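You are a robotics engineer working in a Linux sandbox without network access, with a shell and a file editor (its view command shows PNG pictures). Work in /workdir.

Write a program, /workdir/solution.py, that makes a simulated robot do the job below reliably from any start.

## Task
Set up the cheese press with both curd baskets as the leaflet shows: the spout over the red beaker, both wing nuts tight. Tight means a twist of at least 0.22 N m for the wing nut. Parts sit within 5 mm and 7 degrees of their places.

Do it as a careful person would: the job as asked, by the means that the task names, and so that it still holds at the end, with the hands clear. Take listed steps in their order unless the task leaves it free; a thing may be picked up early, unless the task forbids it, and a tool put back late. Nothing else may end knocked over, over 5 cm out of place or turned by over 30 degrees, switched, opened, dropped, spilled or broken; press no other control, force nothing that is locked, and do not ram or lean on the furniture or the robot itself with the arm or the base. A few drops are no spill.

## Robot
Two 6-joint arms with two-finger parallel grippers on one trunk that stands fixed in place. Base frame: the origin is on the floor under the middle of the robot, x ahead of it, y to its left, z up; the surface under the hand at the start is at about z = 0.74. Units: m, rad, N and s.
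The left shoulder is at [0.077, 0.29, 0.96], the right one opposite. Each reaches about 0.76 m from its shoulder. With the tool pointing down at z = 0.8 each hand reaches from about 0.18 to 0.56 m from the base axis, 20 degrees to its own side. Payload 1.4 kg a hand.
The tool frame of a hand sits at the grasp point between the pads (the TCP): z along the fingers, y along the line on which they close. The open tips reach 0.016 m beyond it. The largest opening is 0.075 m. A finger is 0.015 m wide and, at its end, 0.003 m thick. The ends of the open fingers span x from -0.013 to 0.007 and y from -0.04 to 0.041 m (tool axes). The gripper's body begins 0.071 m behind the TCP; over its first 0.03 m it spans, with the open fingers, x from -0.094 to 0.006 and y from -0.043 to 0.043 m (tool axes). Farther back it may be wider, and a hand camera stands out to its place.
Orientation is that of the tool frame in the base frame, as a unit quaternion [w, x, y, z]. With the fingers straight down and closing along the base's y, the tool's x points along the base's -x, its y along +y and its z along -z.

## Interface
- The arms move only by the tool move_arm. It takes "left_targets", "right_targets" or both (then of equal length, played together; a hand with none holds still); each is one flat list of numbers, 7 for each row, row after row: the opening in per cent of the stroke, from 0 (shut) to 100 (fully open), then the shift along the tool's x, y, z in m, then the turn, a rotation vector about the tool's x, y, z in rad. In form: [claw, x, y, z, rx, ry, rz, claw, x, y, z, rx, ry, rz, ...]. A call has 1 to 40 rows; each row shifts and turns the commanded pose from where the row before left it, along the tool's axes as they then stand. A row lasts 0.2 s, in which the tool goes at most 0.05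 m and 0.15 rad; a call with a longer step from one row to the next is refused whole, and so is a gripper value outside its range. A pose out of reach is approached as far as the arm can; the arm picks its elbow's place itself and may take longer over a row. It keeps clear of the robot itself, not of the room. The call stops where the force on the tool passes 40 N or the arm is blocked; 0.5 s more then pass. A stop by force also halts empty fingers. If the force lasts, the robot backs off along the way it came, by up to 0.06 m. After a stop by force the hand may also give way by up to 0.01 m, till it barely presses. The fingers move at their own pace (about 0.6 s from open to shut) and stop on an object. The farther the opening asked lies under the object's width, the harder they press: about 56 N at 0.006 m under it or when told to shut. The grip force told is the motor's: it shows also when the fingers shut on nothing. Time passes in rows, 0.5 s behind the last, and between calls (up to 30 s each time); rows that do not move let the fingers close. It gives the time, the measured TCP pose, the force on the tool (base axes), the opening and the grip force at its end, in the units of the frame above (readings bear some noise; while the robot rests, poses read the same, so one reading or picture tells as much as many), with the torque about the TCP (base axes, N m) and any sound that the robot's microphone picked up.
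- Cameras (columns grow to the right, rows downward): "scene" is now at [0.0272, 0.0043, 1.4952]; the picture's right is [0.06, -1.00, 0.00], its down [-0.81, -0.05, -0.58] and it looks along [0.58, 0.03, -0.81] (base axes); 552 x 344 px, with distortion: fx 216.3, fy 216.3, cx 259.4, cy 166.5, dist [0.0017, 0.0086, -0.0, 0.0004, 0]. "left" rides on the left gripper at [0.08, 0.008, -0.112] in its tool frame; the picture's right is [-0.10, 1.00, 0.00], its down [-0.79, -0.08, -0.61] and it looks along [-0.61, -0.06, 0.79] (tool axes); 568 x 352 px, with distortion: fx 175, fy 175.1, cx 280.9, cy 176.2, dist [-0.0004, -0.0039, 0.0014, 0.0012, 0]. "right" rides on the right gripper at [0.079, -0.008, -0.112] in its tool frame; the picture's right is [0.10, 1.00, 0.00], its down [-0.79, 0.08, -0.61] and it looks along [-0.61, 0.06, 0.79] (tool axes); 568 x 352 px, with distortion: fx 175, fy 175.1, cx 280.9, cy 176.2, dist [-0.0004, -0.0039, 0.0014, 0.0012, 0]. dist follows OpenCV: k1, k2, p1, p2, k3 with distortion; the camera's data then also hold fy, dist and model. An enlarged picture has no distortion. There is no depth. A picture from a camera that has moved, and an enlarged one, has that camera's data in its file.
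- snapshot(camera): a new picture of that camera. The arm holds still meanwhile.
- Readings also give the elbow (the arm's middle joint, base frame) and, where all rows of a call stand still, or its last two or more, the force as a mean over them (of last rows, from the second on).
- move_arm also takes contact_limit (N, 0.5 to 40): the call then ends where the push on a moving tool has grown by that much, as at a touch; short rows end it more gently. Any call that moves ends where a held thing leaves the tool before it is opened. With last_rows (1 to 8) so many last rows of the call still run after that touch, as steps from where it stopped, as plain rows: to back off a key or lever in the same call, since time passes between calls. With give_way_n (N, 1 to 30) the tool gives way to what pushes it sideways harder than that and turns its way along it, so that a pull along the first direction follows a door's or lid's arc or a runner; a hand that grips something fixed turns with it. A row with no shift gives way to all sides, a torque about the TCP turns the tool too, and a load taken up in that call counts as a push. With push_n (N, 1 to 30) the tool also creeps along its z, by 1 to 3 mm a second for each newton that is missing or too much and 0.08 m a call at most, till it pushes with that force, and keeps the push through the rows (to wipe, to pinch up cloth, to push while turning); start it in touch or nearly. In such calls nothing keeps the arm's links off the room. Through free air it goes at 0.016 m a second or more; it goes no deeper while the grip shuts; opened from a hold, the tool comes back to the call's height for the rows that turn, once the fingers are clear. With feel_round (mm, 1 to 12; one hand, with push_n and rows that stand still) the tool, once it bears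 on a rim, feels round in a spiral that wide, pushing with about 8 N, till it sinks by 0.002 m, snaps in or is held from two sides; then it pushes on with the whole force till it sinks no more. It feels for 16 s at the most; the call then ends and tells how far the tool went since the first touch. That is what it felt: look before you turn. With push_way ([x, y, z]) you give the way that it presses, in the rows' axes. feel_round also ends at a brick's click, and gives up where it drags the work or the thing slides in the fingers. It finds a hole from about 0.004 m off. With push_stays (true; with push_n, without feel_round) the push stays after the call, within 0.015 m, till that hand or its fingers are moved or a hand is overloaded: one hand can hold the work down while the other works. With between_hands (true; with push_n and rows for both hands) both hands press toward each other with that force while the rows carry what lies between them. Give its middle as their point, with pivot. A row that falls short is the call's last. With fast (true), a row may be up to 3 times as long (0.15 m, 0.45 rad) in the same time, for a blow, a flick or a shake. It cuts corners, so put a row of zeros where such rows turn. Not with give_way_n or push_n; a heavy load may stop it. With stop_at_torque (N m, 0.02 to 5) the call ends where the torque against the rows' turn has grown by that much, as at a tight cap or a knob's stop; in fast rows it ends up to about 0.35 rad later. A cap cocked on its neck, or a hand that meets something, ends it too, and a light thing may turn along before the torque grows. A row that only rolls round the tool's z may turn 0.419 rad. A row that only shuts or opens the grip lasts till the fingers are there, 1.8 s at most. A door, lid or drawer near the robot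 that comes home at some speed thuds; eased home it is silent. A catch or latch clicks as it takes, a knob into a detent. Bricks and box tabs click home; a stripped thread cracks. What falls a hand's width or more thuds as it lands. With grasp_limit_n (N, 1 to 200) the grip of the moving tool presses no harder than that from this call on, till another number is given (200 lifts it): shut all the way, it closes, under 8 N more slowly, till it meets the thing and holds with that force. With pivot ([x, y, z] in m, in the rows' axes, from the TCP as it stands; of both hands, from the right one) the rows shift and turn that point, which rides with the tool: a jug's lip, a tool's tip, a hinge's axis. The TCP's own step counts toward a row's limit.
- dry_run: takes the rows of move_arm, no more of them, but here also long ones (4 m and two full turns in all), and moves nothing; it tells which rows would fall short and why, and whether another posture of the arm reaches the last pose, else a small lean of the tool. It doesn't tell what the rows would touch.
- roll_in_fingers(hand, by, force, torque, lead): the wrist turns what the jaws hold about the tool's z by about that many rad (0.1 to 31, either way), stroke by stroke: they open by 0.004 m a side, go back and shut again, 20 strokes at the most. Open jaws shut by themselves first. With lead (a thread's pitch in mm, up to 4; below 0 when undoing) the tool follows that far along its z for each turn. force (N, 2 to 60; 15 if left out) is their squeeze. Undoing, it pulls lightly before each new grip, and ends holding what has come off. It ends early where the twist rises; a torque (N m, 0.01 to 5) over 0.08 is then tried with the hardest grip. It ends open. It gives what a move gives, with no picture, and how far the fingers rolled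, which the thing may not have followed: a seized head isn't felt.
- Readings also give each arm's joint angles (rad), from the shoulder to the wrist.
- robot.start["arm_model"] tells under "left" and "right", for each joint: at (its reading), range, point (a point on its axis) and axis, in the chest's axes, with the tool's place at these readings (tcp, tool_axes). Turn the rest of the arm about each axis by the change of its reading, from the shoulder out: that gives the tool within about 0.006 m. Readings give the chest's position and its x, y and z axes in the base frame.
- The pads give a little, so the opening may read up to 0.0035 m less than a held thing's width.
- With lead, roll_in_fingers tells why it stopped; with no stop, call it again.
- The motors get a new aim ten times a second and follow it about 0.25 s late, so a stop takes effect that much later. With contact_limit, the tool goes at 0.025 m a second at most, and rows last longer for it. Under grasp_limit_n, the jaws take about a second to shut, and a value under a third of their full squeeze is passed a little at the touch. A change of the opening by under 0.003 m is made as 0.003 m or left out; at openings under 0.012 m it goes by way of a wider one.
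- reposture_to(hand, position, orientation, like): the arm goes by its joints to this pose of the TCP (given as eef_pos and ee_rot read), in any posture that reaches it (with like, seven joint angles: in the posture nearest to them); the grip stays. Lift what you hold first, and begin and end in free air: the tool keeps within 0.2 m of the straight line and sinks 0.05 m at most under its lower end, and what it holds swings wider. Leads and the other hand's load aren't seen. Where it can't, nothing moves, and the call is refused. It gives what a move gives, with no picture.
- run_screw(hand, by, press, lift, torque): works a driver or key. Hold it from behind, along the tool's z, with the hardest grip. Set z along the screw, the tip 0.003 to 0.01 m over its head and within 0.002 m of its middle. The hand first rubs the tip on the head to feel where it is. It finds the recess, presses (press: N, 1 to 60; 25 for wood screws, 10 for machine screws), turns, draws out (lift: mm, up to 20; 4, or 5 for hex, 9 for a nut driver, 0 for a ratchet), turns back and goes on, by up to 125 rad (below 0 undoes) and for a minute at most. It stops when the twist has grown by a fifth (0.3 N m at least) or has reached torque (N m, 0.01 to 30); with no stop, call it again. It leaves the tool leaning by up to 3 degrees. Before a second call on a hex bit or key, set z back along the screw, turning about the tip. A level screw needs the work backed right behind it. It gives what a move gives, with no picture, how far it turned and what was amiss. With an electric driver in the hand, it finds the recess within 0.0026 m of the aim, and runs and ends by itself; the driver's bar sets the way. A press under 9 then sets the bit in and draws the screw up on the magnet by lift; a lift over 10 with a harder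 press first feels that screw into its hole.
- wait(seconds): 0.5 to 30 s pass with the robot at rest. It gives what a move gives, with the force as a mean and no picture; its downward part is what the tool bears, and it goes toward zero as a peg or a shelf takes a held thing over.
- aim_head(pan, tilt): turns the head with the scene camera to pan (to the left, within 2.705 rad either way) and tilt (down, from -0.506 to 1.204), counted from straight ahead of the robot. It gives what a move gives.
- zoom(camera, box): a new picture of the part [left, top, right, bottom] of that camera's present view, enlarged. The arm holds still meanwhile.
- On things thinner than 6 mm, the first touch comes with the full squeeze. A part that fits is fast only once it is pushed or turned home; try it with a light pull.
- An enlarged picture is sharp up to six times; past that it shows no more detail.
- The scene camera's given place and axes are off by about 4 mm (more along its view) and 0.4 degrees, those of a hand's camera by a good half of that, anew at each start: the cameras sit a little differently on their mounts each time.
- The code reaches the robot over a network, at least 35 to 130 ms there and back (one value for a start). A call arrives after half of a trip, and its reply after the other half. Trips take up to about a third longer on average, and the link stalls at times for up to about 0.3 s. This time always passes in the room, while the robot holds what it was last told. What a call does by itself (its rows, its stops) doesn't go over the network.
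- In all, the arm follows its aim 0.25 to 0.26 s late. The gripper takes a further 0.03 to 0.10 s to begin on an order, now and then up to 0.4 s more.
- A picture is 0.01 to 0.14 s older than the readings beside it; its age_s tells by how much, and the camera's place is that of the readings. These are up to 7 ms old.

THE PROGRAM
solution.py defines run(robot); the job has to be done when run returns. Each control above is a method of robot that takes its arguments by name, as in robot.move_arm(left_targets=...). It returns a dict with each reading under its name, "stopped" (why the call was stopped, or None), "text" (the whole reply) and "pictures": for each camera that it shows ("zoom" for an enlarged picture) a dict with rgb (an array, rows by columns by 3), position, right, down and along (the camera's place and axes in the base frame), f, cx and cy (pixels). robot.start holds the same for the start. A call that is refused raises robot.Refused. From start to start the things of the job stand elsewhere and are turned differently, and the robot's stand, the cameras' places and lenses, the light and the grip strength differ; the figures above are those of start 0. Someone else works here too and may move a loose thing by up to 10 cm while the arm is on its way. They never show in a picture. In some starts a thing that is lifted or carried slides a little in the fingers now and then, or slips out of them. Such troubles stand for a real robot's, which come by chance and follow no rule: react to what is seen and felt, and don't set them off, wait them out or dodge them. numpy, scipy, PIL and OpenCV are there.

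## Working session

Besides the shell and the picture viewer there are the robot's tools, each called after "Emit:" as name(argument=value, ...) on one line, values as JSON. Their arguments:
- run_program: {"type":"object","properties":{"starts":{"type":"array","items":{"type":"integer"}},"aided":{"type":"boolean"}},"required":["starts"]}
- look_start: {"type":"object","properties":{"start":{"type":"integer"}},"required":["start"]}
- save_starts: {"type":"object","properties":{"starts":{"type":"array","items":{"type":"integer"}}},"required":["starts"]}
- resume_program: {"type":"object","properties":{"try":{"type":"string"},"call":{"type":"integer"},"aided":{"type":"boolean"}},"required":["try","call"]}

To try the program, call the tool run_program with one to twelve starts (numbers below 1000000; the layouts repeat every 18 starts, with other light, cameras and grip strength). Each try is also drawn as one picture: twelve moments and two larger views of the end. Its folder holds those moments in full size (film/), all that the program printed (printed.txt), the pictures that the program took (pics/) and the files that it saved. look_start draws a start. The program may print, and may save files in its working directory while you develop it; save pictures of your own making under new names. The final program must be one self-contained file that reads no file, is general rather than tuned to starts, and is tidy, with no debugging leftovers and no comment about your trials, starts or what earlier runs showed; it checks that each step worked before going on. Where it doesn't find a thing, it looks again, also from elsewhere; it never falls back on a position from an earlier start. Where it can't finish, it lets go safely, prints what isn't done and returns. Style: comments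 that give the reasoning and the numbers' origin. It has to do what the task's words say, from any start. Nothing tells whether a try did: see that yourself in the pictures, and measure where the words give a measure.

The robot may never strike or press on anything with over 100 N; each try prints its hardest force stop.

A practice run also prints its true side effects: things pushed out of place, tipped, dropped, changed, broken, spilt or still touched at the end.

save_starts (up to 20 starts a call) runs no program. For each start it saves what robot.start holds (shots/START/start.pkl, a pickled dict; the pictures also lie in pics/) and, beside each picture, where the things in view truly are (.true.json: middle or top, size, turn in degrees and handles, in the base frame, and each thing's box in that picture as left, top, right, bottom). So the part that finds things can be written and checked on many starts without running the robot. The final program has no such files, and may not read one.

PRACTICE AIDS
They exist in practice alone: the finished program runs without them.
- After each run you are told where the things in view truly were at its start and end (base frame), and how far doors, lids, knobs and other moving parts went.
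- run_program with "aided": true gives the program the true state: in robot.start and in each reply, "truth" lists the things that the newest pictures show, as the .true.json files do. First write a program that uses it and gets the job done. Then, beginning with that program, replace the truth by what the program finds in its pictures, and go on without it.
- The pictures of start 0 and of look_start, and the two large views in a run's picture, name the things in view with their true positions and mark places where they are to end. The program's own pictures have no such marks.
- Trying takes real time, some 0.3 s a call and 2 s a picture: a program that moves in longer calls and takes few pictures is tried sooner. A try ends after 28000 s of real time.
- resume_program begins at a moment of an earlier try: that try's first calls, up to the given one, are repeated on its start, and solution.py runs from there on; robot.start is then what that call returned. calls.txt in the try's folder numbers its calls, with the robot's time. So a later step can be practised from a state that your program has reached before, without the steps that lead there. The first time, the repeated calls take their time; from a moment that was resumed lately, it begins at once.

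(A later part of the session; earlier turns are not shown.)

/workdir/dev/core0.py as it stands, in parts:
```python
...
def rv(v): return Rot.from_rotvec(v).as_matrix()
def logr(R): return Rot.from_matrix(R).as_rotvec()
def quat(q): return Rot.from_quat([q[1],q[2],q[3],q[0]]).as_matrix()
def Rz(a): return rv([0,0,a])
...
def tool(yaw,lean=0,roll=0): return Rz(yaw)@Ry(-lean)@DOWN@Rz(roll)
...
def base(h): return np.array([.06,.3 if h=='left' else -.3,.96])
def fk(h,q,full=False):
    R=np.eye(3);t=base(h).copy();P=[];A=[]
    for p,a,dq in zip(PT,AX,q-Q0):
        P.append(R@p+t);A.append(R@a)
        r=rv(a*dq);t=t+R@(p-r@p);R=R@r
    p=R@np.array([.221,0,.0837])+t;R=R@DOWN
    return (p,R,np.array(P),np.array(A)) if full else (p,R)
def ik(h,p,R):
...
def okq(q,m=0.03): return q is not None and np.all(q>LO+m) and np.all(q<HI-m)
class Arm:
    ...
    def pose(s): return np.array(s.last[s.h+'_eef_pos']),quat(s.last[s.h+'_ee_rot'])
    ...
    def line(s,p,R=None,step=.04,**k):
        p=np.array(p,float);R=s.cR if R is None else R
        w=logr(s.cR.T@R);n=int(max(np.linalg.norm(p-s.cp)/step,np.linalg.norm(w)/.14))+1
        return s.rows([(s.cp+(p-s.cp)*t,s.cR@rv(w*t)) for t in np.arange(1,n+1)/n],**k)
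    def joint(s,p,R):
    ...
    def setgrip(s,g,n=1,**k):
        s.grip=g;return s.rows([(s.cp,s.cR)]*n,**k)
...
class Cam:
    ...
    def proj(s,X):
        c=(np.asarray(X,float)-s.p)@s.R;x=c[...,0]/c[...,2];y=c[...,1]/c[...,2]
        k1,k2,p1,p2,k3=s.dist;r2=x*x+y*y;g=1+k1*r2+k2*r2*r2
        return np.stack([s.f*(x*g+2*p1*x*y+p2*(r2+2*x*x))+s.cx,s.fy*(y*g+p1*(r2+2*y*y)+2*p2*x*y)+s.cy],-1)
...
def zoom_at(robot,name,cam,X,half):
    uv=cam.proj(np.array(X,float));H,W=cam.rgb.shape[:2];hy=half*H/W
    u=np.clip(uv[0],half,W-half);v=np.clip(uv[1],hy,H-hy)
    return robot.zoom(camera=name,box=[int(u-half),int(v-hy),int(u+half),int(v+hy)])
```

View /workdir/view/a.png

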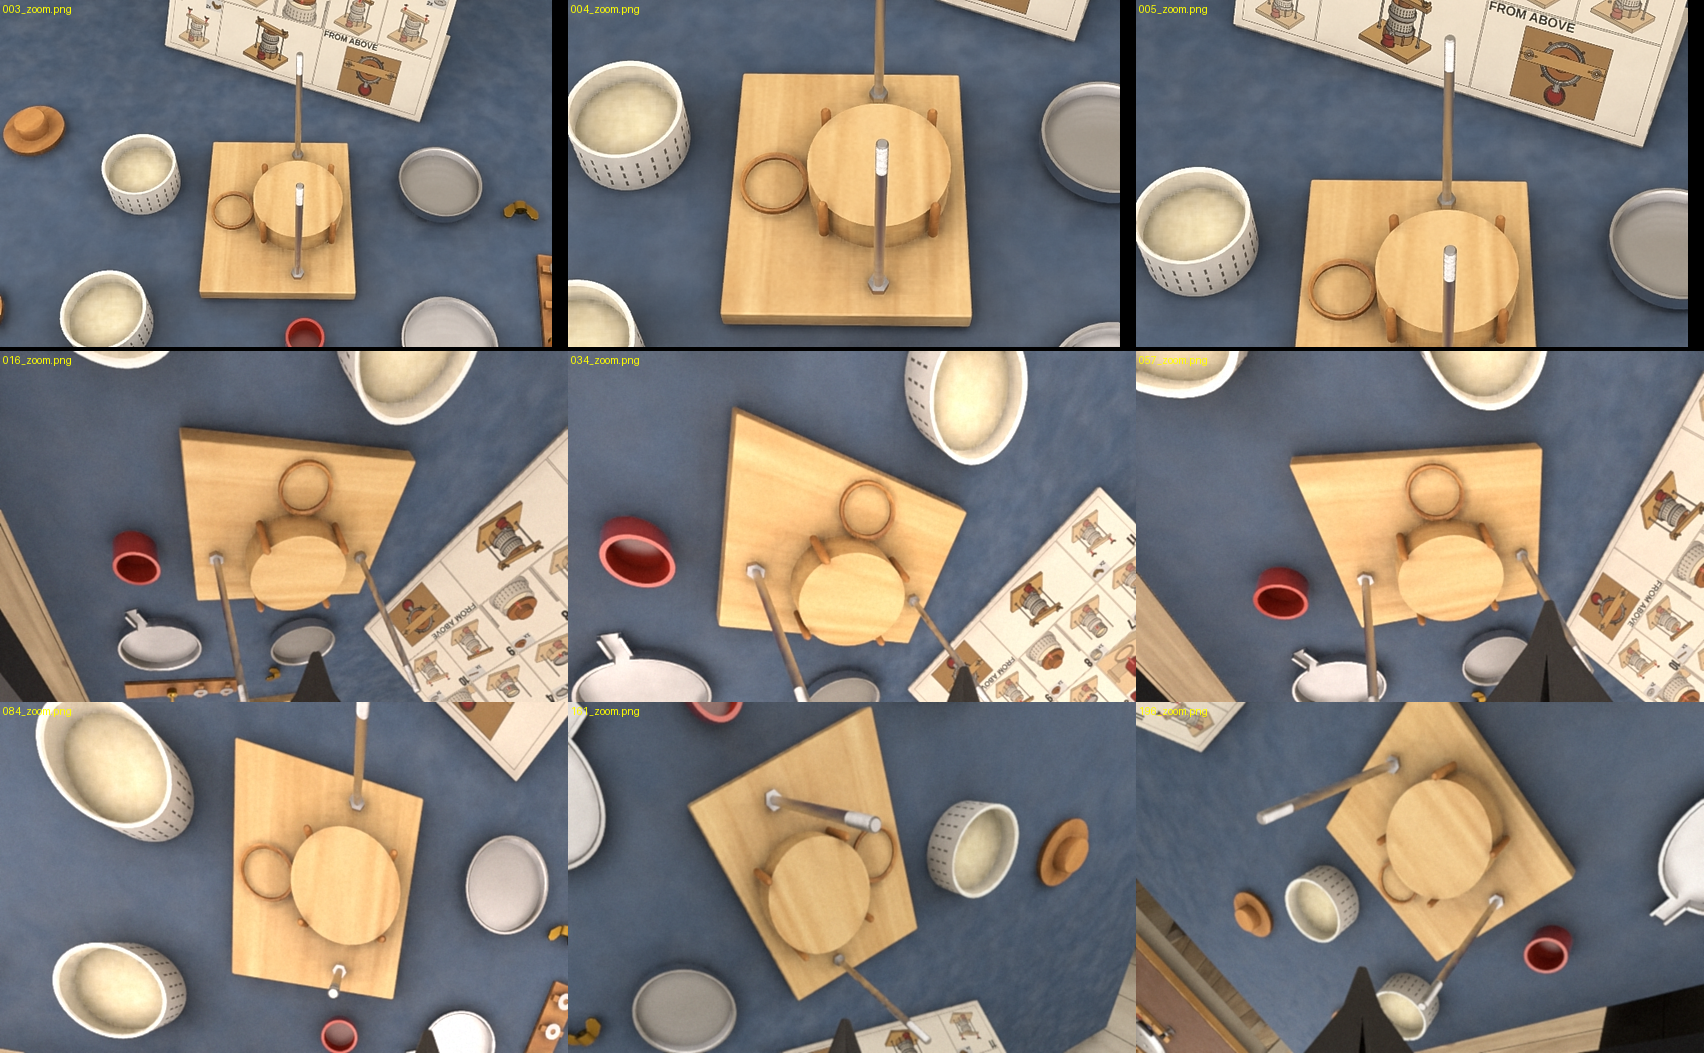

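```bash
cd /workdir; cat > dev/vis0.py <<'E'
from core0 import *
from scipy.spatial import ConvexHull
from scipy.optimize import least_squares
class Tube:
    def __init__(s,ro,ri,z0,z1,at=(0,0),use='TIBS',n=None):
        s.ro,s.ri,s.z0,s.z1,s.c,s.use=ro,ri,z0,z1,np.array([at[0],at[1],0.]),use;s.n=n or 48
    def edges(s,eye):
        a=(np.arange(s.n)+.5)*2*np.pi/s.n;u=np.stack([np.cos(a),np.sin(a),0*a],1);t=np.stack([-np.sin(a),np.cos(a),0*a],1)
        X=[np.zeros((0,3))];T=[np.zeros((0,3))]
        for k,r,z in (('T',s.ro,s.z1),('I',s.ri,s.z1),('B',s.ro,s.z0),('J',s.ri,s.z0)):
            if k in s.use and r>0: X.append(s.c+u*r+[0,0,z]);T.append(t)
        if 'S' in s.use:
            e=eye-s.c;d=np.hypot(e[0],e[1]);b=np.arccos(min(1,s.ro/d));m=max(3,s.n//6) if s.n>=24 else s.n
            for sg in(-1,1):
                g=np.arctan2(e[1],e[0])+sg*b;z=s.z0+(s.z1-s.z0)*(np.arange(m)+.5)/m
                X.append(s.c+np.stack([s.ro*np.cos(g)+0*z,s.ro*np.sin(g)+0*z,z],1));T.append(np.tile([0,0,1.],(m,1)))
        return np.concatenate(X),np.concatenate(T)
    def hides(s,X,eye,m=3e-4):
        X=X-s.c;D=eye-s.c-X;dz=np.where(np.abs(D[:,2])<1e-9,1e-9,D[:,2])
        ta=(s.z0+m-X[:,2])/dz;tb=(s.z1-m-X[:,2])/dz
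        A=(D[:,:2]**2).sum(1)+1e-12;B=(X[:,:2]*D[:,:2]).sum(1)/A;C=(X[:,:2]**2).sum(1)
        def span(r):
            q=B*B-(C-r*r)/A;w=np.sqrt(np.maximum(q,0));return -B-w,-B+w
        o0,o1=span(s.ro-m);lo=np.maximum(np.maximum(np.minimum(ta,tb),o0),0);hi=np.minimum(np.minimum(np.maximum(ta,tb),o1),1)
        hit=hi>lo
        if s.ri>0:
            i0,i1=span(s.ri+m);hit&=(lo<i0)|(hi>i1)
        return hit
class Block:
    """prism: outline (k,2) swept along one axis"""
    def __init__(s,outline,lo,hi,axis=2,n=12,use=True):
        o=np.array(outline,float);k=len(o)
        s.V=np.concatenate([np.insert(o,axis,lo,1),np.insert(o,axis,hi,1)])
        s.E=[(i,(i+1)%k) for i in range(k)]+[(k+i,k+(i+1)%k) for i in range(k)]+[(i,k+i) for i in range(k)]
        s.n=[n]*(2*k)+[max(1,n//6)]*k if np.isscalar(n) else n;s.use=use;s._eq=None
    def edges(s,eye):
        if not s.use: return np.zeros((0,3)),np.zeros((0,3))
        X=[];T=[]
        for (i,j),n in zip(s.E,s.n):
            d=s.V[j]-s.V[i];X.append(s.V[i]+d*((np.arange(n)+1)/(n+1))[:,None]);T.append(np.tile(d/np.linalg.norm(d),(n,1)))
        return np.concatenate(X),np.concatenate(T)
    def hides(s,X,eye,m=3e-4):
        if s._eq is None: s._eq=ConvexHull(s.V).equations
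        eq=s._eq;a=X@eq[:,:3].T+eq[:,3]+m;b=(eye-X)@eq[:,:3].T
        t=-a/np.where(np.abs(b)<1e-12,1e-12,b)
        return np.where(b<0,t,0).max(1).clip(0)<np.where(b>=0,t,1).min(1).clip(None,1)
def box(x0,x1,y0,y1,z0,z1,**k): return Block([(x0,y0),(x1,y0),(x1,y1),(x0,y1)],z0,z1,**k)
def samples(model,p,R,cam):
    eye=(cam.p-p)@R;E=[m.edges(eye) for m in model]
    X=np.concatenate([e[0] for e in E]);T=np.concatenate([e[1] for e in E])
    return X@R.T+p,T@R.T
def visible(W,cam,bodies):
    ok=((W-cam.p)@cam.R[:,2])>.02
    uv=cam.proj(W);H,Wd=cam.rgb.shape[:2];ok&=(uv[:,0]>3)&(uv[:,0]<Wd-4)&(uv[:,1]>3)&(uv[:,1]<H-4)
    for model,p,R in bodies:
        X=(W-p)@R;eye=(cam.p-p)@R
        for m in model: ok&=~m.hides(X,eye)
    return ok
def prep(cam):
    if not hasattr(cam,'im'): cam.im=cv2.GaussianBlur(cam.rgb.astype(np.float32),(0,0),.7)
    return cam.im
def normals(cam,W,T):
    uv=cam.proj(W);t=cam.proj(W+T*1e-4)-uv;t/=np.linalg.norm(t,axis=1)[:,None]+1e-12
    return uv,np.stack([-t[:,1],t[:,0]],1)
def profile(cam,uv,n,L):
    im=prep(cam);s=np.arange(-L-1,L+1.01,.5);t=np.stack([n[:,1],-n[:,0]],1);P=0
    for k in(-1.5,0,1.5):
        g=(uv[:,None]+s[None,:,None]*n[:,None]+k*t[:,None]).astype(np.float32)
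        P=P+cv2.remap(im,g[...,0],g[...,1],cv2.INTER_LINEAR,borderMode=cv2.BORDER_REPLICATE)/3
    return s[1:-1],np.linalg.norm(P[:,2:]-P[:,:-2],axis=2)
def match(cam,uv,n,L):
    s,G=profile(cam,uv,n,L)
    pk=(G[:,1:-1]>=G[:,:-2])&(G[:,1:-1]>G[:,2:])&(G[:,1:-1]>4)
    sc=np.where(pk,np.minimum(G[:,1:-1],25)**.7*np.exp(-.5*(s[1:-1]/(L*.5))**2),0)
    k=sc.argmax(1);i=np.arange(len(k));a,b,c=G[i,k],G[i,k+1],G[i,k+2]
    return s[k+1]+.25*(a-c)/np.minimum(a-2*b+c,-1e-6),np.where(sc[i,k]>0,np.minimum(b,25)/25,0)
def fitpose(model,p,R,cam,Ls=(20,14,10,7,5,4,3,2,2),sig=(.02,.02,.02,.1,.1,.1),others=()):
    p0,R0=p,R;P=np.diag(1/np.array(sig)**2)
    for L in Ls:
        W,T=samples(model,p,R,cam);ok=visible(W,cam,[(model,p,R),*others]);W=W[ok];T=T[ok]
        uv,n=normals(cam,W,T);e,w0=match(cam,uv,n,L)
        J=np.stack([((cam.proj(W+d*1e-5)-uv)*n).sum(1)/1e-5 for d in np.eye(3)],1);J=np.hstack([J,np.cross(W-p,J)])
        x=np.zeros(6);x0=np.r_[p-p0,logr(R@R0.T)]
        for it in range(6):
            r=e-J@x;w=w0/(1+(r/(max(.4,L*.2)))**2)**1.5
            x=np.linalg.solve(J.T@(J*w[:,None])+P,J.T@(w*e)-P@x0)
        p=p+x[:3];R=rv(x[3:])@R
    return p,R,float(((np.abs(r)<.8)&(w0>0)).mean())
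def draw(cam,bodies,scale=2,gamma=1):
    im=cv2.resize(cam.rgb,None,fx=scale,fy=scale,interpolation=cv2.INTER_CUBIC)
    for b in bodies:
        W,T=samples(*b,cam);W=W[visible(W,cam,bodies)]
        for u in cam.proj(W): cv2.circle(im,tuple(((u+.5)*scale*16-8).astype(int)),16,(0,255,0),-1,cv2.LINE_AA,4)
    return im
def save(name,ims,cols=2):
    h=max(i.shape[0] for i in ims);w=max(i.shape[1] for i in ims);M=np.zeros((h*((len(ims)+cols-1)//cols),w*cols,3),np.uint8)
    for k,i in enumerate(ims): M[k//cols*h:k//cols*h+i.shape[0],k%cols*w:k%cols*w+i.shape[1]]=i
    cv2.imwrite('/workdir/view/'+name+'.png',M[...,::-1])
def fitgeom(make,g,free,views,rounds=(4,3,2,2)):
    """views: list of [cam,p,R]; refines poses and the named sizes together"""
    for L in rounds:
        rows=[];rhs=[];Wt=[];nv=len(views);model=make(g)
        for k,(cam,p,R) in enumerate(views):
            W,T=samples(model,p,R,cam);ok=visible(W,cam,[(model,p,R)]);uv,n=normals(cam,W[ok],T[ok]);e,w=match(cam,uv,n,L)
            J=np.zeros((ok.sum(),6*nv+len(free)))
            Jp=np.stack([((cam.proj(W[ok]+d*1e-5)-uv)*n).sum(1)/1e-5 for d in np.eye(3)],1);J[:,6*k:6*k+6]=np.hstack([Jp,np.cross(W[ok]-p,Jp)])
            for j,nm in enumerate(free):
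                W2,_=samples(make({**g,nm:g[nm]+1e-5}),p,R,cam);J[:,6*nv+j]=((cam.proj(W2[ok])-uv)*n).sum(1)/1e-5
            rows.append(J);rhs.append(e);Wt.append(w)
        J=np.vstack(rows);e=np.concatenate(rhs);w0=np.concatenate(Wt);x=np.zeros(J.shape[1])
        P=np.diag(1/np.r_[np.tile([.01]*3+[.05]*3,nv),[.002]*len(free)]**2)
        for it in range(8):
            r=e-J@x;w=w0/(1+(r/max(.4,L*.2))**2)**1.5;x=np.linalg.solve(J.T@(J*w[:,None])+P,J.T@(w*e))
        for k,v in enumerate(views): v[1]=v[1]+x[6*k:6*k+3];v[2]=rv(x[6*k+3:6*k+6])@v[2]
        for j,nm in enumerate(free): g[nm]+=x[6*nv+j]
        print(L,round(float(((np.abs(r)<.8)&(w0>0)).mean()),3),{k:round(float(g[k])*1000,2) for k in free})
    return g
E
cat > dev/geo_press.py <<'E'
from vis0 import *
g=dict(hx=.112,yc=-.025,hy=.094,zb=.016,rp=.055,zp=.052,rx=.09,rr=.004,zr=.223,ry=-.082,ro=.0275,ri=.024,zg=.020,pg=.0425,pr=.004,pz=.060)
def make(g):
    m=[box(-g['hx'],g['hx'],g['yc']-g['hy'],g['yc']+g['hy'],0,g['zb'],n=24),Tube(g['rp'],0,g['zb'],g['zp'],use='TBS'),Tube(g['ro'],g['ri'],g['zb'],g['zg'],at=(0,g['ry']),use='TIB',n=32)]
    for s in(-1,1):
        m.append(Tube(g['rr'],0,g['zb']+.008,g['zr'],at=(s*g['rx'],0),use='S',n=20));m.append(Tube(g['rr'],0,g['zr']-.003,g['zr'],at=(s*g['rx'],0),use='T',n=10))
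        for t in(-1,1): m.append(Tube(g['pr'],0,g['zb'],g['pz'],at=(s*g['pg'],t*g['pg']),use='S',n=5))
    return m
if __name__=='__main__':
    start,log=pickle.load(open('/workdir/runs/007_start1/log.pkl','rb'))
    t=[t for t in start['truth'] if t['name']=='press base'][0];R=Rz(np.radians(t['yaw']));p=np.array(t['centre'])-R@[0,g['yc'],.111]
    ims=[]
    for k in [1,2]:
        cam=Cam(log[k][2]['pictures']['zoom']);p1,R1,q=fitpose(make(g),p,R,cam,sig=(.005,)*3+(.005,)*3);print(p1-p,q);ims.append(draw(cam,[(make(g),p1,R1)],1.6))
    save('a',ims)
E
cd dev; rm -f ../view/*; python3 geo_press.py
```

```text
[ 0.00237005 -0.00015588  0.00312629] 0.7415458937198067
[ 0.00242812 -0.00031924  0.00278469] 0.6434108527131783
```

View /workdir/view/a.png

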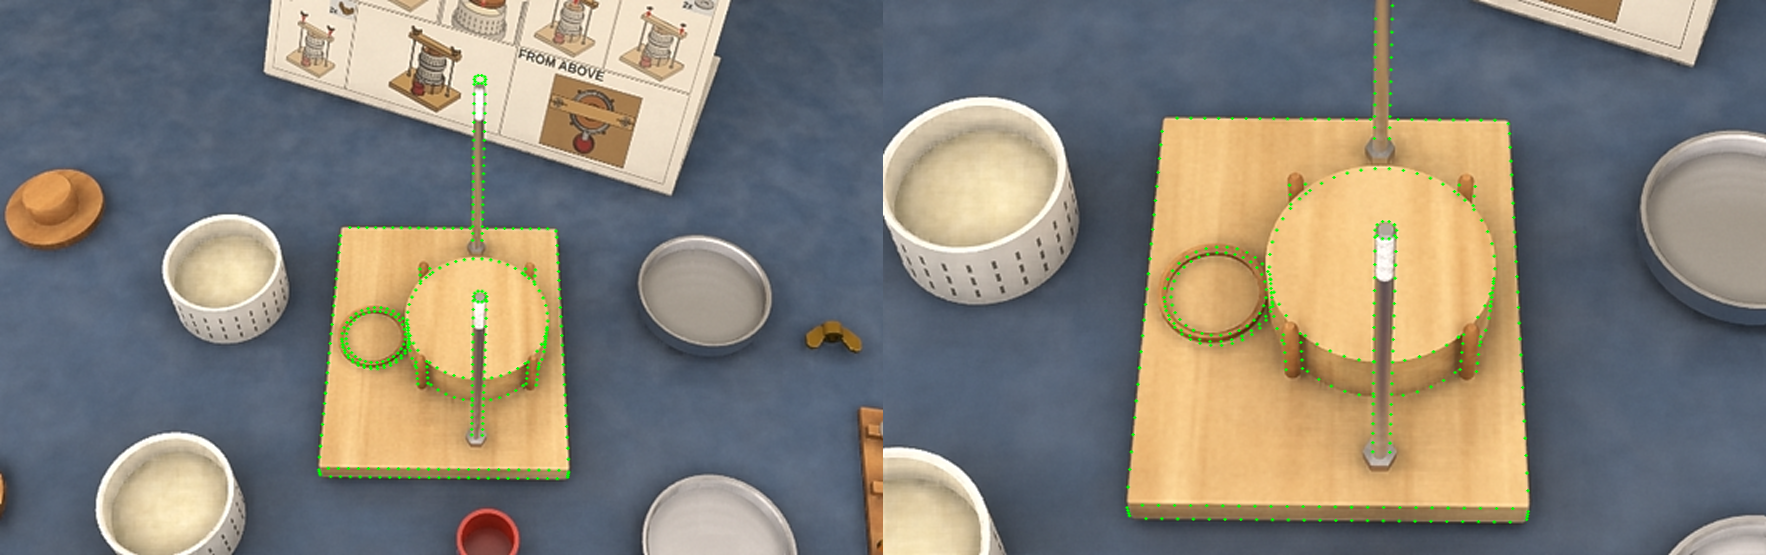

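```bash
cd /workdir/dev; cat >> vis0.py <<'E'
def coarse(model,p,R,cam,rng=60,blur=3,angs=(-.06,-.03,0,.03,.06)):
    im=cv2.GaussianBlur(cam.rgb.astype(np.float32),(0,0),blur);gx=cv2.Sobel(im,-1,1,0)/8;gy=cv2.Sobel(im,-1,0,1)/8
    best=(-1,);d=(p-cam.p);D=np.linalg.norm(d);d/=D
    sh=np.stack(np.meshgrid(*[np.arange(-rng,rng+1,3.)]*2),-1).reshape(-1,2)
    for a in angs:
        R1=rv(d*a)@R;W,T=samples(model,p,R1,cam);ok=visible(W,cam,[(model,p,R1)]);uv,n=normals(cam,W[ok][::2],T[ok][::2])
        g=(uv[None]+sh[:,None]).astype(np.float32)
        G=cv2.remap(gx,g[...,0],g[...,1],0)*n[None,:,:1]+cv2.remap(gy,g[...,0],g[...,1],0)*n[None,:,1:]
        sc=np.minimum(np.linalg.norm(G,axis=2),12).mean(1);k=sc.argmax()
        if sc[k]>best[0]: best=(sc[k],R1,sh[k])
    u=cam.proj(p);a=cam.ray(u);b=cam.ray(u+best[2]);a/=np.linalg.norm(a);b/=np.linalg.norm(b);Q=rv(np.cross(a,b))
    return cam.p+Q@(p-cam.p),Q@best[1]
E
cat > t.py <<'E'
from geo_press import *
views=[];meta=[]
for run in ['007_start1','007_start5']:
    start,log=pickle.load(open(f'/workdir/runs/{run}/log.pkl','rb'))
    t=[t for t in start['truth'] if t['name']=='press base'][0];R=Rz(np.radians(t['yaw']));p=np.array(t['centre'])-R@[0,g['yc'],.111]
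    for h,last,r in log:
        if 'zoom' not in r['pictures']: continue
        cam=Cam(r['pictures']['zoom']);m=make(g)
        p1,R1=coarse(m,p,R,cam);p1,R1,q=fitpose(m,p1,R1,cam,Ls=(10,8,6,5,4,3,2,2))
        if q>.45: views.append([cam,p1,R1]);meta.append((run,h,last,p,R))
        else: print('bad',run,h,q)
g=fitgeom(make,g,[k for k in g if k not in('hx',)],views[::2],rounds=(4,3,3,2,2))
out=[]
for v,m in zip(views,meta):
    p1,R1,q=fitpose(make(g),v[1],v[2],v[0],Ls=(4,3,2,2));out.append((*m,v[0].p,v[0].R,p1,R1,q))
print(np.round([o[-1] for o in out],2))
pickle.dump((g,out),open('press_fit.pkl','wb'))
E
time python3 t.py
```

```text
bad 007_start1 left 0.45
bad 007_start1 left 0.39425587467362927
bad 007_start1 left 0.2699724517906336
bad 007_start5 right 0.3794037940379404
bad 007_start5 right 0.37637362637362637
bad 007_start5 right 0.41450777202072536
bad 007_start5 right 0.41642228739002934
bad 007_start5 right 0.3185595567867036
bad 007_start5 right 0.3738601823708207
4 0.781 {'yc': -23.96, 'hy': 93.96, 'zb': 18.07, 'rp': 56.06, 'zp': 54.1, 'rx': 88.23, 'rr': 3.78, 'zr': 222.32, 'ry': -82.25, 'ro': 27.12, 'ri': 23.82, 'zg': 19.99, 'pg': 42.63, 'pr': 3.87, 'pz': 60.0}
3 0.835 {'yc': -23.96, 'hy': 93.95, 'zb': 18.13, 'rp': 56.07, 'zp': 54.1, 'rx': 88.14, 'rr': 3.79, 'zr': 220.8, 'ry': -82.66, 'ro': 26.99, 'ri': 23.69, 'zg': 19.51, 'pg': 42.61, 'pr': 3.9, 'pz': 60.0}
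3 0.845 {'yc': -23.97, 'hy': 93.97, 'zb': 18.13, 'rp': 56.07, 'zp': 54.06, 'rx': 88.15, 'rr': 3.78, 'zr': 219.81, 'ry': -82.86, 'ro': 26.95, 'ri': 23.61, 'zg': 19.34, 'pg': 42.6, 'pr': 3.9, 'pz': 60.0}
2 0.849 {'yc': -23.97, 'hy': 93.97, 'zb': 18.12, 'rp': 56.08, 'zp': 54.04, 'rx': 88.14, 'rr': 3.79, 'zr': 219.68, 'ry': -82.93, 'ro': 26.97, 'ri': 23.64, 'zg': 19.17, 'pg': 42.61, 'pr': 3.9, 'pz': 60.0}
2 0.847 {'yc': -23.97, 'hy': 93.97, 'zb': 18.12, 'rp': 56.08, 'zp': 54.05, 'rx': 88.13, 'rr': 3.79, 'zr': 219.62, 'ry': -83.01, 'ro': 27.0, 'ri': 23.65, 'zg': 19.03, 'pg': 42.6, 'pr': 3.91, 'pz': 60.0}
[0.89 0.85 0.84 0.78 0.83 0.5  0.8  0.87 0.89 0.88 0.85 0.83 0.79 0.83
 0.83 0.76 0.8  0.8  0.86 0.86 0.83 0.75 0.82 0.86 0.79 0.77 0.85 0.86
 0.86 0.85 0.84 0.77 0.85 0.82 0.85 0.47 0.84 0.78 0.86 0.88 0.83 0.84
 0.88 0.83 0.87 0.86 0.82 0.83 0.82 0.89 0.86 0.88 0.93 0.91 0.89 0.88
 0.9  0.83 0.89 0.88 0.86 0.89 0.88 0.91 0.88 0.89 0.87 0.9  0.84 0.86
 0.8  0.8  0.9  0.87 0.83 0.84 0.89 0.85 0.86 0.87 0.85 0.84 0.88 0.87
 0.85 0.85 0.86 0.83 0.85 0.81 0.82 0.9  0.85 0.87 0.84 0.82 0.77 0.8
 0.81 0.86 0.84]
real	0m26.193s
user	0m25.768s
sys	0m2.344s
```

```bash
cd /workdir/dev; cat > t2.py <<'E'
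from vis0 import *
np.set_printoptions(suppress=True,linewidth=200)
g,out=pickle.load(open('press_fit.pkl','rb'))
for run in ['007_start1','007_start5']:
  for h in ['left','right']:
    D=[]
    for (rn,hh,last,p,R,cp,cR,p1,R1,q) in out:
        if rn!=run or hh!=h or q<.7: continue
        p=p+R@[0,-.001,0]
        Q=R@R1.T;tp=np.array(last[h+'_eef_pos']);tR=quat(last[h+'_ee_rot'])
        tp2=p+Q@(tp-p1)
        qq=ik(h,tp,tR)
        D.append((qq,tp,tR,tp2,Q@tR,p))
    print(run,h)
    if run=='007_start1':
      for qq,tp,tR,tp2,tR2,p in D[::2]: print(qq.round(2),'dp',((tp2-tp)*1000).round(1),'dR tool',np.degrees(logr(tR.T@tR2)).round(2),'dq',np.degrees(ik(h,tp2,tR2)-qq).round(2))
    def res(x,full=False):
        r=[]
        for qq,tp,tR,tp2,tR2,p in D:
            a,b=fk(h,qq+x[:6]);a=a+b@x[6:9];b=b@rv(x[9:12])
            tp3=p+Rz(x[12])@(tp2-p)
            r.append(np.r_[(a-tp3)*1000,np.degrees(logr(b@(Rz(x[12])@tR2).T))*4])
        r=np.array(r)
        return r if full else np.r_[r.ravel(),x[6:9]/.002,x[9:12]/.004,x[12]/.005]
    s=least_squares(res,np.zeros(13));r=res(s.x,True)
    print('offsets',np.degrees(s.x[:6]).round(2),(s.x[6:9]*1000).round(1),np.degrees(s.x[9:]).round(2),'rms',r[:,:3].std(0).round(2),(r[:,3:].std(0)/4).round(2))
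E
python3 t2.py
```

```text
007_start1 left
[-0.18 -0.22  1.89  0.79  1.78  0.42] dp [  6.3   8.8 -16. ] dR tool [2.29 4.5  4.54] dq [ 1.26  4.7  -2.35  3.04  0.68  6.69]
[-0.8  -0.26  1.92  0.57  1.21  1.  ] dp [ 13.2   8.7 -16.9] dR tool [3.97 2.01 7.57] dq [ 2.97  2.66 -0.09  1.48  2.42  8.02]
[-0.74 -0.02  1.61  1.03  1.14  0.17] dp [  9.3  17.  -11.4] dR tool [1.07 4.4  7.72] dq [ 2.86  2.45 -0.51  1.89  1.34  8.5 ]
[-0.78  0.28  1.32  1.43  1.03 -0.45] dp [ 5.9 19.6 -4.4] dR tool [-1.6   3.79  7.95] dq [ 2.4   1.94 -0.57  1.98  0.1   8.29]
[-0.41  0.17  1.41  1.05  1.52  0.85] dp [  8.1   9.5 -13.3] dR tool [3.96 3.07 5.79] dq [ 1.49  4.38 -3.57  4.13  0.65  6.88]
[-0.58 -0.05  1.68  1.3   1.98  0.32] dp [  6.6  14.  -11.7] dR tool [1.4  4.48 3.85] dq [ 2.17  3.65 -1.28  3.64 -0.04  8.21]
[-0.17  0.21  1.38  0.83  1.96  1.31] dp [  9.5   2.6 -16.5] dR tool [4.62 1.04 3.59] dq [ 0.49  5.26 -5.36  5.4   0.27  5.98]
[-1.    0.37  0.97  1.4   1.35  1.66] dp [ 10.2   7.1 -16.3] dR tool [ 4.92 -0.43  6.91] dq [ 1.88  2.47 -0.84  3.02  0.31  7.61]
[ 0.04  0.6   1.04  1.25  2.08 -1.95] dp [ -3.8  -6.2 -13.6] dR tool [-4.4  -1.02  3.13] dq [-0.49  4.85 -5.72  5.75  0.38  5.11]
[ 0.04 -0.05  1.68  1.3   2.11 -1.51] dp [ -4.7  -1.  -11.7] dR tool [-4.01  0.81  3.09] dq [-0.08  2.99 -0.81  2.53  0.34  5.45]
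[-0.13 -0.11  1.94  0.52  2.36 -0.99] dp [  3.7   2.  -22.9] dR tool [-2.78  2.46  2.12] dq [ 0.21  4.07 -1.27  2.62  0.49  6.09]
offsets [ 0.66  2.57 -2.13  4.23 -0.12  5.03] [2.2 2.3 7.3] [ 0.08  0.28 -0.02  1.39] rms [1.71 1.98 3.18] [0.19 0.15 0.16]
007_start1 right
[ 0.22  0.11  1.64  0.99  0.67 -0.2 ] dp [-2.  -3.4  5.6] dR tool [-2.64 -1.75  0.22] dq [-1.61 -0.73  1.13 -0.35 -3.58 -0.71]
[0.47 0.39 1.05 1.18 0.96 0.44] dp [-2.4 -3.6  1.9] dR tool [-2.77  0.67  0.14] dq [-1.24 -1.    2.26 -1.14 -3.42 -0.79]
[0.56 0.33 1.22 1.12 1.41 0.86] dp [-1.9 -3.2 -0.9] dR tool [-1.87  1.84  0.34] dq [-1.36 -0.9   2.09 -1.15 -3.24 -0.86]
[0.45 0.45 0.98 1.37 1.33 0.88] dp [-0.6 -1.   1.7] dR tool [-1.75  1.93  0.47] dq [-1.13 -0.24  0.76 -0.35 -2.98 -0.6 ]
[0.82 0.15 1.4  1.3  1.55 1.91] dp [-1.3 -3.  -1.7] dR tool [1.3  2.32 0.49] dq [-1.51 -0.36  1.17 -0.26 -3.05 -0.98]
[0.45 0.76 0.75 1.05 1.02 1.4 ] dp [-0.4 -7.8  0.8] dR tool [-0.62  2.3   0.26] dq [-1.39 -0.81  2.3  -0.96 -3.13 -1.02]
[ 0.26  0.52  0.97  1.29  0.98 -1.38] dp [-4.5 -0.4  0.9] dR tool [-0.43 -3.12  0.3 ] dq [-1.12 -1.04  2.07 -0.46 -3.54 -0.89]
[ 0.6   0.12  1.42  0.75  1.18 -1.87] dp [-6.2 -1.8 -6.1] dR tool [ 0.23 -2.9   0.07] dq [-1.07 -0.93  2.11 -0.14 -3.62 -1.01]
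[ 0.27 -0.11  1.94  0.46  1.31 -0.89] dp [-5.4  1.6 -2.7] dR tool [-1.94 -2.22 -0.09] dq [-1.1  -0.79  1.29 -0.13 -3.77 -0.9 ]
[ 0.9  -0.12  1.73  1.11  1.68 -1.49] dp [-8.5  1.6 -6.8] dR tool [-1.16 -3.16  0.13] dq [-0.32 -0.47  0.93  0.44 -3.37 -0.09]
[ 1.06  0.32  1.14  1.15  2.11 -0.59] dp [ -2.6   1.9 -11.6] dR tool [-3.33 -0.78 -0.35] dq [-0.67  0.09  1.08 -0.1  -3.53 -0.34]
[ 0.7  -0.02  1.68  0.9   1.49  0.39] dp [-3.5 -0.8 -1.4] dR tool [-2.39  1.1   0.26] dq [-1.15 -0.48  1.04 -0.34 -3.26 -0.72]
[ 0.23 -0.34  2.39 -0.12  0.89  1.66] dp [-6.6 -6.5 -0.5] dR tool [ 0.19  1.99 -0.35] dq [-1.94 -0.61  0.65  0.61 -3.81 -1.3 ]
offsets [-1.21 -0.26  1.46 -0.47 -3.49 -1.1 ] [-2.   1.7 -2. ] [-0.15 -0.37 -0.02  0.2 ] rms [1.01 0.8  1.41] [0.12 0.14 0.13]
007_start5 left
offsets [-0.09  0.01  1.01 -0.44  0.12  2.21] [ 1.3 -1.9 -3.5] [-0.04 -0.22  0.02 -0.6 ] rms [0.89 0.78 1.16] [0.16 0.1  0.17]
007_start5 right
offsets [ 1.45 -1.65  3.1  -4.88  0.23  1.65] [ 0.9 -0.7 -4.4] [-0.19 -0.19  0.01  1.53] rms [2.66 1.63 3.84] [0.17 0.15 0.26]
```

```bash
cd /workdir/dev; cat > t3.py <<'E'
from vis0 import *
np.set_printoptions(suppress=True,linewidth=200)
g,out=pickle.load(open('press_fit.pkl','rb'))
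def frames(h,q):
    p,R,P,A=fk(h,q,True);Rs=[np.eye(3)]
    for a,dq in zip(AX,q-Q0): Rs.append(Rs[-1]@rv(a*dq))
    return p,R,P,A,Rs
def grav(h,q):
    p,R,P,A=fk(h,q,True)
    C=[(1.4,(P[1]+P[2])/2,2),(1.0,(P[2]+P[3])/2,3),(.45,(P[3]+P[4])/2,4),(.4,P[4],5),(.65,p+R@[-.04,0,-.1],6)]
    return np.array([sum(m*9.81*np.cross(c-P[j],[0,0,-1])@A[j] for m,c,k in C if k>j) for j in range(6)])
for run in ['007_start1','007_start5']:
  for h in ['left','right']:
    D=[];prev=None
    for (rn,hh,last,p,R,cp,cR,p1,R1,q) in out:
        if rn!=run or hh!=h: continue
        p=p+R@[0,-.001,0]
        Q=R@R1.T;tp=np.array(last[h+'_eef_pos']);tR=quat(last[h+'_ee_rot'])
        qq=ik(h,tp,tR);sg=np.sign(qq-prev) if prev is not None else 0*qq;prev=qq
        if q>.7: D.append((qq,tp,tR,p+Q@(tp-p1),Q@tR,p,grav(h,qq),sg,cp,p+Q@(cp-p1)))
    print(run,h,len(D))
    for name,sb,sl,sgv,sbl in [('base',.02,1e-6,1e-7,1e-7),('base+grav',.02,1e-6,.01,1e-7),('base+links',.02,.01,1e-7,1e-7),('base+grav+lash',.02,1e-6,.01,.005),('all',.02,.003,.01,.005)]:
      sig=np.r_[[.05]*6,[.003]*3,[.004]*3,.005,[sb]*3,[sl]*9,[sgv]*6,[sbl]*6]
      def res(y,full=False):
        r=[];x=y*sig
        for qq,tp,tR,tp2,tR2,p,G,sg,cp,cp2 in D:
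            a,b,P,A,Rs=frames(h,qq+x[:6]+x[25:31]*G+x[31:37]*sg);a=a+b@x[6:9]+x[13:16]+sum(Rs[k+2]@x[16+3*k:19+3*k] for k in range(3));b=b@rv(x[9:12])
            tp3=p+Rz(x[12])@(tp2-p)
            r.append(np.r_[(a-tp3)*1000,np.degrees(logr(b@(Rz(x[12])@tR2).T))*4])
        r=np.array(r)
        return r if full else np.r_[r.ravel()/.5,y]
      s=least_squares(res,np.zeros(len(sig)),max_nfev=6);r=res(s.x,True);x=s.x*sig
      print(f'{name:15s}','rms',r[:,:3].std(0).round(2),(r[:,3:].std(0)/4).round(2),np.degrees(x[:6]).round(1),'he',(x[6:9]*1000).round(1),'base',(x[13:16]*1000).round(1),(x[16:25]*1000).round(1) if sl>1e-5 else '',(x[25:31]*1000).round(1) if sgv>1e-5 else '',(x[31:37]*1000).round(1) if sbl>1e-5 else '')
E
time python3 t3.py
```

```text
007_start1 left 22
base            rms [0.58 0.78 0.94] [0.14 0.12 0.14] [-0.4  0.4 -0.7  5.2  0.   5.3] he [0.9 3.2 1.2] base [18.   1.2 -9. ]   
base+grav       rms [0.58 0.77 0.92] [0.13 0.1  0.13] [-0.4  0.3  0.5  4.9  0.   5.3] he [1.  3.3 1.3] base [18.1  1.1 -8.3]  [-0.   0.1 -3.   7.1  2.1 -1. ] 
base+links      rms [0.49 0.77 0.9 ] [0.14 0.12 0.14] [-0.3  0.7  1.   3.2  0.   5.4] he [0.9 3.4 0.7] base [19.2  1.9 -6.9] [-0.8 -0.6 -0.7 -3.  -0.6  5.7  0.  -0.6  0.7]  
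base+grav+lash  rms [0.55 0.47 0.87] [0.14 0.11 0.12] [-0.3  0.4 -0.   4.9  0.   5.3] he [0.8 3.4 1. ] base [17.7  1.2 -8.5]  [-0.  -0.  -1.7  4.4  1.2 -3.3] [-1.8 -0.3 -0.9 -0.1 -0.7 -0.4]
all             rms [0.45 0.45 0.85] [0.14 0.11 0.12] [-0.3  0.5  1.3  4.1  0.1  5.4] he [0.7 3.6 0.7] base [18.5  2.4 -5.5] [-0.2 -0.7 -0.  -0.5 -0.7  0.6 -0.9 -0.7 -0.3] [ 0.  -0.1 -3.6  6.1  0.8 -3.4] [-1.9 -0.3 -0.9 -0.5 -0.6 -0.4]
007_start1 right 25
base            rms [0.6  0.86 0.9 ] [0.11 0.14 0.13] [-1.4  0.4  0.1  0.1 -3.5 -1. ] he [-2.3  2.  -0.5] base [-4.  -1.4 -1.4]   
base+grav       rms [0.57 0.85 0.85] [0.11 0.09 0.13] [-1.4  0.1 -0.3 -0.  -3.5 -1. ] he [-2.3  1.9  0.2] base [-3.9 -1.6 -1.2]  [ 0.   0.4  1.3  4.4  9.1 -0.7] 
base+links      rms [0.56 0.83 0.88] [0.1  0.14 0.13] [-1.4  0.4  0.2  0.  -3.5 -1. ] he [-2.4  2.  -0.4] base [-3.5 -1.4 -0.8] [ 0.8  0.1 -0.6 -0.4  0.1 -0.5 -0.3  0.1  1.3]  
base+grav+lash  rms [0.52 0.6  0.78] [0.11 0.09 0.11] [-1.4  0.5 -0.4 -0.1 -3.6 -1. ] he [-2.1  1.9 -0.1] base [-4.6 -1.8 -0.5]  [ 0.   0.   1.8  2.4 11.5 -1.3] [-1.7  0.3 -0.7 -0.8 -1.2 -0.9]
all             rms [0.48 0.61 0.77] [0.11 0.09 0.11] [-1.4  0.4 -0.3 -0.2 -3.6 -1.1] he [-2.1  1.9  0.2] base [-4.8 -2.4 -0.1] [ 0.2  0.2 -0.6  0.4  0.2  0.1  0.4  0.2  0.5] [ 0.   0.2  1.8  1.8 11.9 -1.1] [-1.8  0.4 -0.5 -0.8 -1.2 -1. ]
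007_start5 left 26
base            rms [0.62 0.84 1.09] [0.16 0.1  0.18] [ 0.6  0.2 -0.3  0.7  0.1  2.3] he [ 1.2 -1.6 -4.4] base [-2.4 -4.5 -5.9]   
base+grav       rms [0.55 0.84 1.08] [0.16 0.08 0.18] [0.6 0.  0.1 0.5 0.1 2.2] he [ 1.2 -1.5 -4.3] base [-2.3 -4.5 -5.7]  [ 0.   0.3 -1.2  4.7 -3.9  1.6] 
base+links      rms [0.46 0.82 1.04] [0.16 0.1  0.18] [0.6 0.2 0.  0.3 0.2 2.3] he [ 1.2 -1.4 -4.6] base [-1.3 -3.6 -5.7] [ 0.5 -0.6  1.2 -1.2 -0.6  0.5 -0.6 -0.6  0. ]  
base+grav+lash  rms [0.57 0.49 1.03] [0.16 0.08 0.15] [ 0.5  0.2 -0.1  0.5  0.1  2.2] he [ 1.2 -1.5 -4.4] base [-2.8 -4.2 -5.1]  [ 0.   0.1 -0.4  3.1 -3.4 -0.3] [-1.8 -0.6 -1.3 -0.9 -0.  -0.5]
all             rms [0.38 0.47 1.  ] [0.16 0.1  0.15] [0.6 0.4 0.6 0.2 0.2 2.3] he [ 1.2 -1.5 -4.2] base [-2.7 -3.1 -5.5] [-0.  -0.5  2.1  0.3 -0.5 -0.  -1.  -0.5 -0.3] [ 0.  -0.2 -2.3  3.8 -3.2  0.5] [-2.  -0.5 -1.3 -0.5  0.  -0.3]
007_start5 right 20
base            rms [0.83 0.5  1.32] [0.15 0.1  0.22] [ 0.1  0.9 -1.  -3.7  0.3  1.9] he [-0.5  0.6  0.1] base [-21.2  -0.4  -2.4]   
base+grav       rms [0.76 0.52 1.28] [0.15 0.08 0.22] [ 0.1  0.8 -1.1 -3.9  0.3  1.9] he [-0.6  0.6  0.7] base [-21.2  -0.7  -2.1]  [-0.   0.3  0.3  4.8 -2.  -0.7] 
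base+links      rms [0.68 0.57 1.25] [0.15 0.1  0.23] [ 0.1  0.3 -1.2 -2.9  0.3  1.9] he [-0.6  0.6  1.2] base [-20.6  -1.8  -2.4] [ 3.9  0.5 -0.1  0.6  0.5 -4.7  0.4  0.5  2.2]  
base+grav+lash  rms [0.74 0.52 1.25] [0.15 0.09 0.22] [ 0.2  0.7 -0.9 -3.9  0.3  1.9] he [-0.6  0.6  0.5] base [-21.2  -0.7  -2.3]  [ 0.   0.4 -0.3  5.  -1.3  0.3] [-0.1 -0.3  0.5 -0.3 -0.   0.9]
all             rms [0.67 0.56 1.19] [0.15 0.1  0.22] [ 0.1  0.9 -1.5 -3.7  0.3  1.9] he [-0.6  0.6  1. ] base [-20.7  -1.6  -2.8] [ 0.6  0.4  0.3 -0.8  0.4 -0.8  0.6  0.4  1.4] [ 0.   0.1  1.2  1.5  0.4 -0.5] [-0.1 -0.5  0.1 -0.3 -0.1  0.8]
real	0m21.693s
user	0m21.282s
sys	0m0.061s
```

```bash
cd /workdir
cat >> dev/core0.py <<'E'
CAL1={'left':(np.radians([-.4,.4,-.7,5.2,0,5.3]),np.array([18,1.2,-9])/1e3,np.array([.9,3.2,1.2])/1e3),'right':(np.radians([-1.4,.4,.1,.1,-3.5,-1]),np.array([-4,-1.4,-1.4])/1e3,np.array([-2.3,2,-.5])/1e3)}
def toread(h,p,R):
    q=ik(h,np.array(p,float)-CAL1[h][1],R)
    if q is None: return None
    q=q-CAL1[h][0]
    return fk(h,q) if okq(q) else None
def totrue(h,p,R):
    a,b=fk(h,ik(h,p,R)+CAL1[h][0]);return a+CAL1[h][1],b
def truecam(h,last,pic):
    c=Cam(pic);p=np.array(last[h+'_eef_pos']);R=quat(last[h+'_ee_rot']);a,b=totrue(h,p,R)
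    c.p=a+b@(R.T@(c.p-p)+CAL1[h][2]);c.R=b@R.T@c.R;return c
E
cat > solution.py <<'E'
import sys;sys.path.insert(0,'/workdir/dev')
from core0 import *
HAND=np.array([[0,0,.016],[0,.04,.016],[0,-.04,.016],[.112,0,-.126],[.095,0,-.105],[-.094,.065,-.06],[-.094,-.065,-.06],[0,.065,-.06],[0,-.065,-.06],[-.044,0,-.24],[-.14,0,-.17],[.05,0,-.13]])
def run(robot):
    arms={h:Arm(robot,h) for h in ['left','right']}
    log=[];rng=np.random.default_rng(0)
    jobs={'left':[('basket',[.287,.241,.775],.03,110),('follower',[.28,.418,.756],.02,100),('beaker',[.286,.012,.756],.02,60)],
      'right':[('tray',[.298,-.145,.75],.035,130),('plate',[.519,-.15,.755],.03,110),('nutL',[.492,-.257,.748],.008,52),('washer',[.407,-.293,.757],.008,52),('nutU',[.312,-.288,.759],.008,52),('bar',[.548,-.377,.749],.07,170),('barend',[.46,-.383,.755],.008,60)]}
    for h,A in arms.items():
        home=A.pose();sg=1 if h=='left' else -1
        for name,X,d,hw in jobs[h]:
            X=np.array(X);az=np.arctan2(*(X-base(h))[1::-1]);n=0
            for k in range(3000):
                want=[(-1.4,0),(0,0),(0,.7),(1.4,.3)][n]
                R=Rz(az)@rv([*rng.normal(0,min(.3,k*.002),2),0])@tool(want[0]+rng.normal(0,.2+k*.001),want[1]*rng.uniform(.8,1.2))
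                p=X-R@(np.array([-.08,0,.112])/.138*(d+.025+rng.uniform(0,.02))+[.005,0,0]);W=p+HAND@R.T
                if W[:,2].min()<(.80 if h=='left' else .777) or (W[:,0]<.17).any(): continue
                if min(np.linalg.norm(W[:,:2]-r,axis=1).min() for r in ([.365,.028],[.541,.044]))<.06: continue
                t=toread(h,p,R);up=toread(h,p+[0,0,.1],R)
                if t is None or up is None: continue
                top=[.5*(A.cp[0]+p[0])*.85,.5*(A.cp[1]+p[1])*.7+sg*.09,1.03]
                if name=='beaker' or A.cp[1]*sg<.1:
                    A.line(A.cp+[0,0,.05]);A.joint([.3,sg*.3,1.05],tool(0,.4))
                    if name=='beaker': A.joint(*toread(h,[.25,.1,1.02],tool(-.8,.4)))
                A.joint(*up);A.joint(*t);A.setgrip(100,1)
                r=robot.snapshot(camera=h);c=truecam(h,A.last,r['pictures'][h])
                log.append((name,h,truecam(h,A.last,zoom_at(robot,h,c,X,hw)['pictures']['zoom'])))
                A.joint(*up);n+=1
                if n==(4 if name!='beaker' else 2): break
        if h=='left': A.joint(*toread(h,[.25,.1,1.02],tool(-.8,.4)))
        A.joint([.3,sg*.35,1.08],tool(0,.6));A.joint(*home)
    pickle.dump((robot.start,log),open('log.pkl','wb'))
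E
```

```text
(no output)
```

Emit:
run_program(starts=[1], aided=true)

```text
start 1: the program ran to its end; ended at 219 s after 197 calls; force stops 0; side effects: none; picture: runs/008_start1/film.png
truly, at the start (base frame, m): press base middle [0.451, 0.06, 0.851], turned -175.0 degrees; whey beaker middle [0.286, 0.012, 0.756], turned -163.0 degrees; spouted tray middle [0.298, -0.145, 0.749], turned -156.0 degrees; drip plate middle [0.519, -0.15, 0.752], turned -104.0 degrees; curd basket middle [0.287, 0.241, 0.766], turned 110.0 degrees; wooden follower middle [0.28, 0.418, 0.756], turned -92.0 degrees; curd basket middle [0.487, 0.249, 0.766], turned 9.0 degrees; wooden follower middle [0.559, 0.427, 0.756], turned -32.0 degrees; press bar middle [0.548, -0.377, 0.749], turned -176.0 degrees; steel washer middle [0.36, -0.291, 0.757], turned -93.0 degrees; steel washer middle [0.407, -0.293, 0.757], turned -93.0 degrees; wing nut middle [0.492, -0.257, 0.748], turned -90.0 degrees; wing nut middle [0.312, -0.288, 0.759], turned -93.0 degrees; parts board middle [0.335, -0.289, 0.748], turned -93.0 degrees
truly, at the end (base frame, m): press base middle [0.451, 0.06, 0.851], turned -175.0 degrees; whey beaker middle [0.286, 0.012, 0.756], turned -163.0 degrees; spouted tray middle [0.298, -0.145, 0.749], turned -156.0 degrees; drip plate middle [0.519, -0.15, 0.752], turned -104.0 degrees; curd basket middle [0.287, 0.241, 0.766], turned 110.0 degrees; wooden follower middle [0.28, 0.418, 0.756], turned -92.0 degrees; curd basket middle [0.487, 0.249, 0.766], turned 9.0 degrees; wooden follower middle [0.559, 0.427, 0.756], turned -32.0 degrees; press bar middle [0.548, -0.377, 0.749], turned -176.0 degrees; steel washer middle [0.36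, -0.291, 0.757], turned -93.0 degrees; steel washer middle [0.407, -0.293, 0.757], turned -93.0 degrees; wing nut middle [0.492, -0.257, 0.748], turned -90.0 degrees; wing nut middle [0.312, -0.288, 0.759], turned -93.0 degrees; parts board middle [0.335, -0.289, 0.748], turned -93.0 degrees
```

```bash
cd /workdir/dev; rm -f ../view/*; python3 - <<'E'
from vis0 import *
s,log=pickle.load(open('/workdir/runs/008_start1/log.pkl','rb'))
print([l[0] for l in log])
big=[l[2].rgb for l in log if l[0] in('basket','follower','beaker','tray','plate')]
save('a',[cv2.resize(i,None,fx=.75,fy=.75,interpolation=cv2.INTER_AREA) for i in big],4)
sm=[l[2].rgb for l in log if l[0] in('nutL','nutU','washer','barend')]
save('b',[i[:,70:500] for i in sm],4)
E
```

```text
['basket', 'basket', 'basket', 'basket', 'follower', 'follower', 'tray', 'tray', 'tray', 'tray', 'plate', 'plate', 'plate', 'plate', 'nutL', 'nutL', 'washer', 'washer', 'washer', 'washer', 'nutU', 'nutU', 'nutU', 'nutU', 'bar', 'bar', 'bar', 'bar', 'barend', 'barend', 'barend', 'barend']
```

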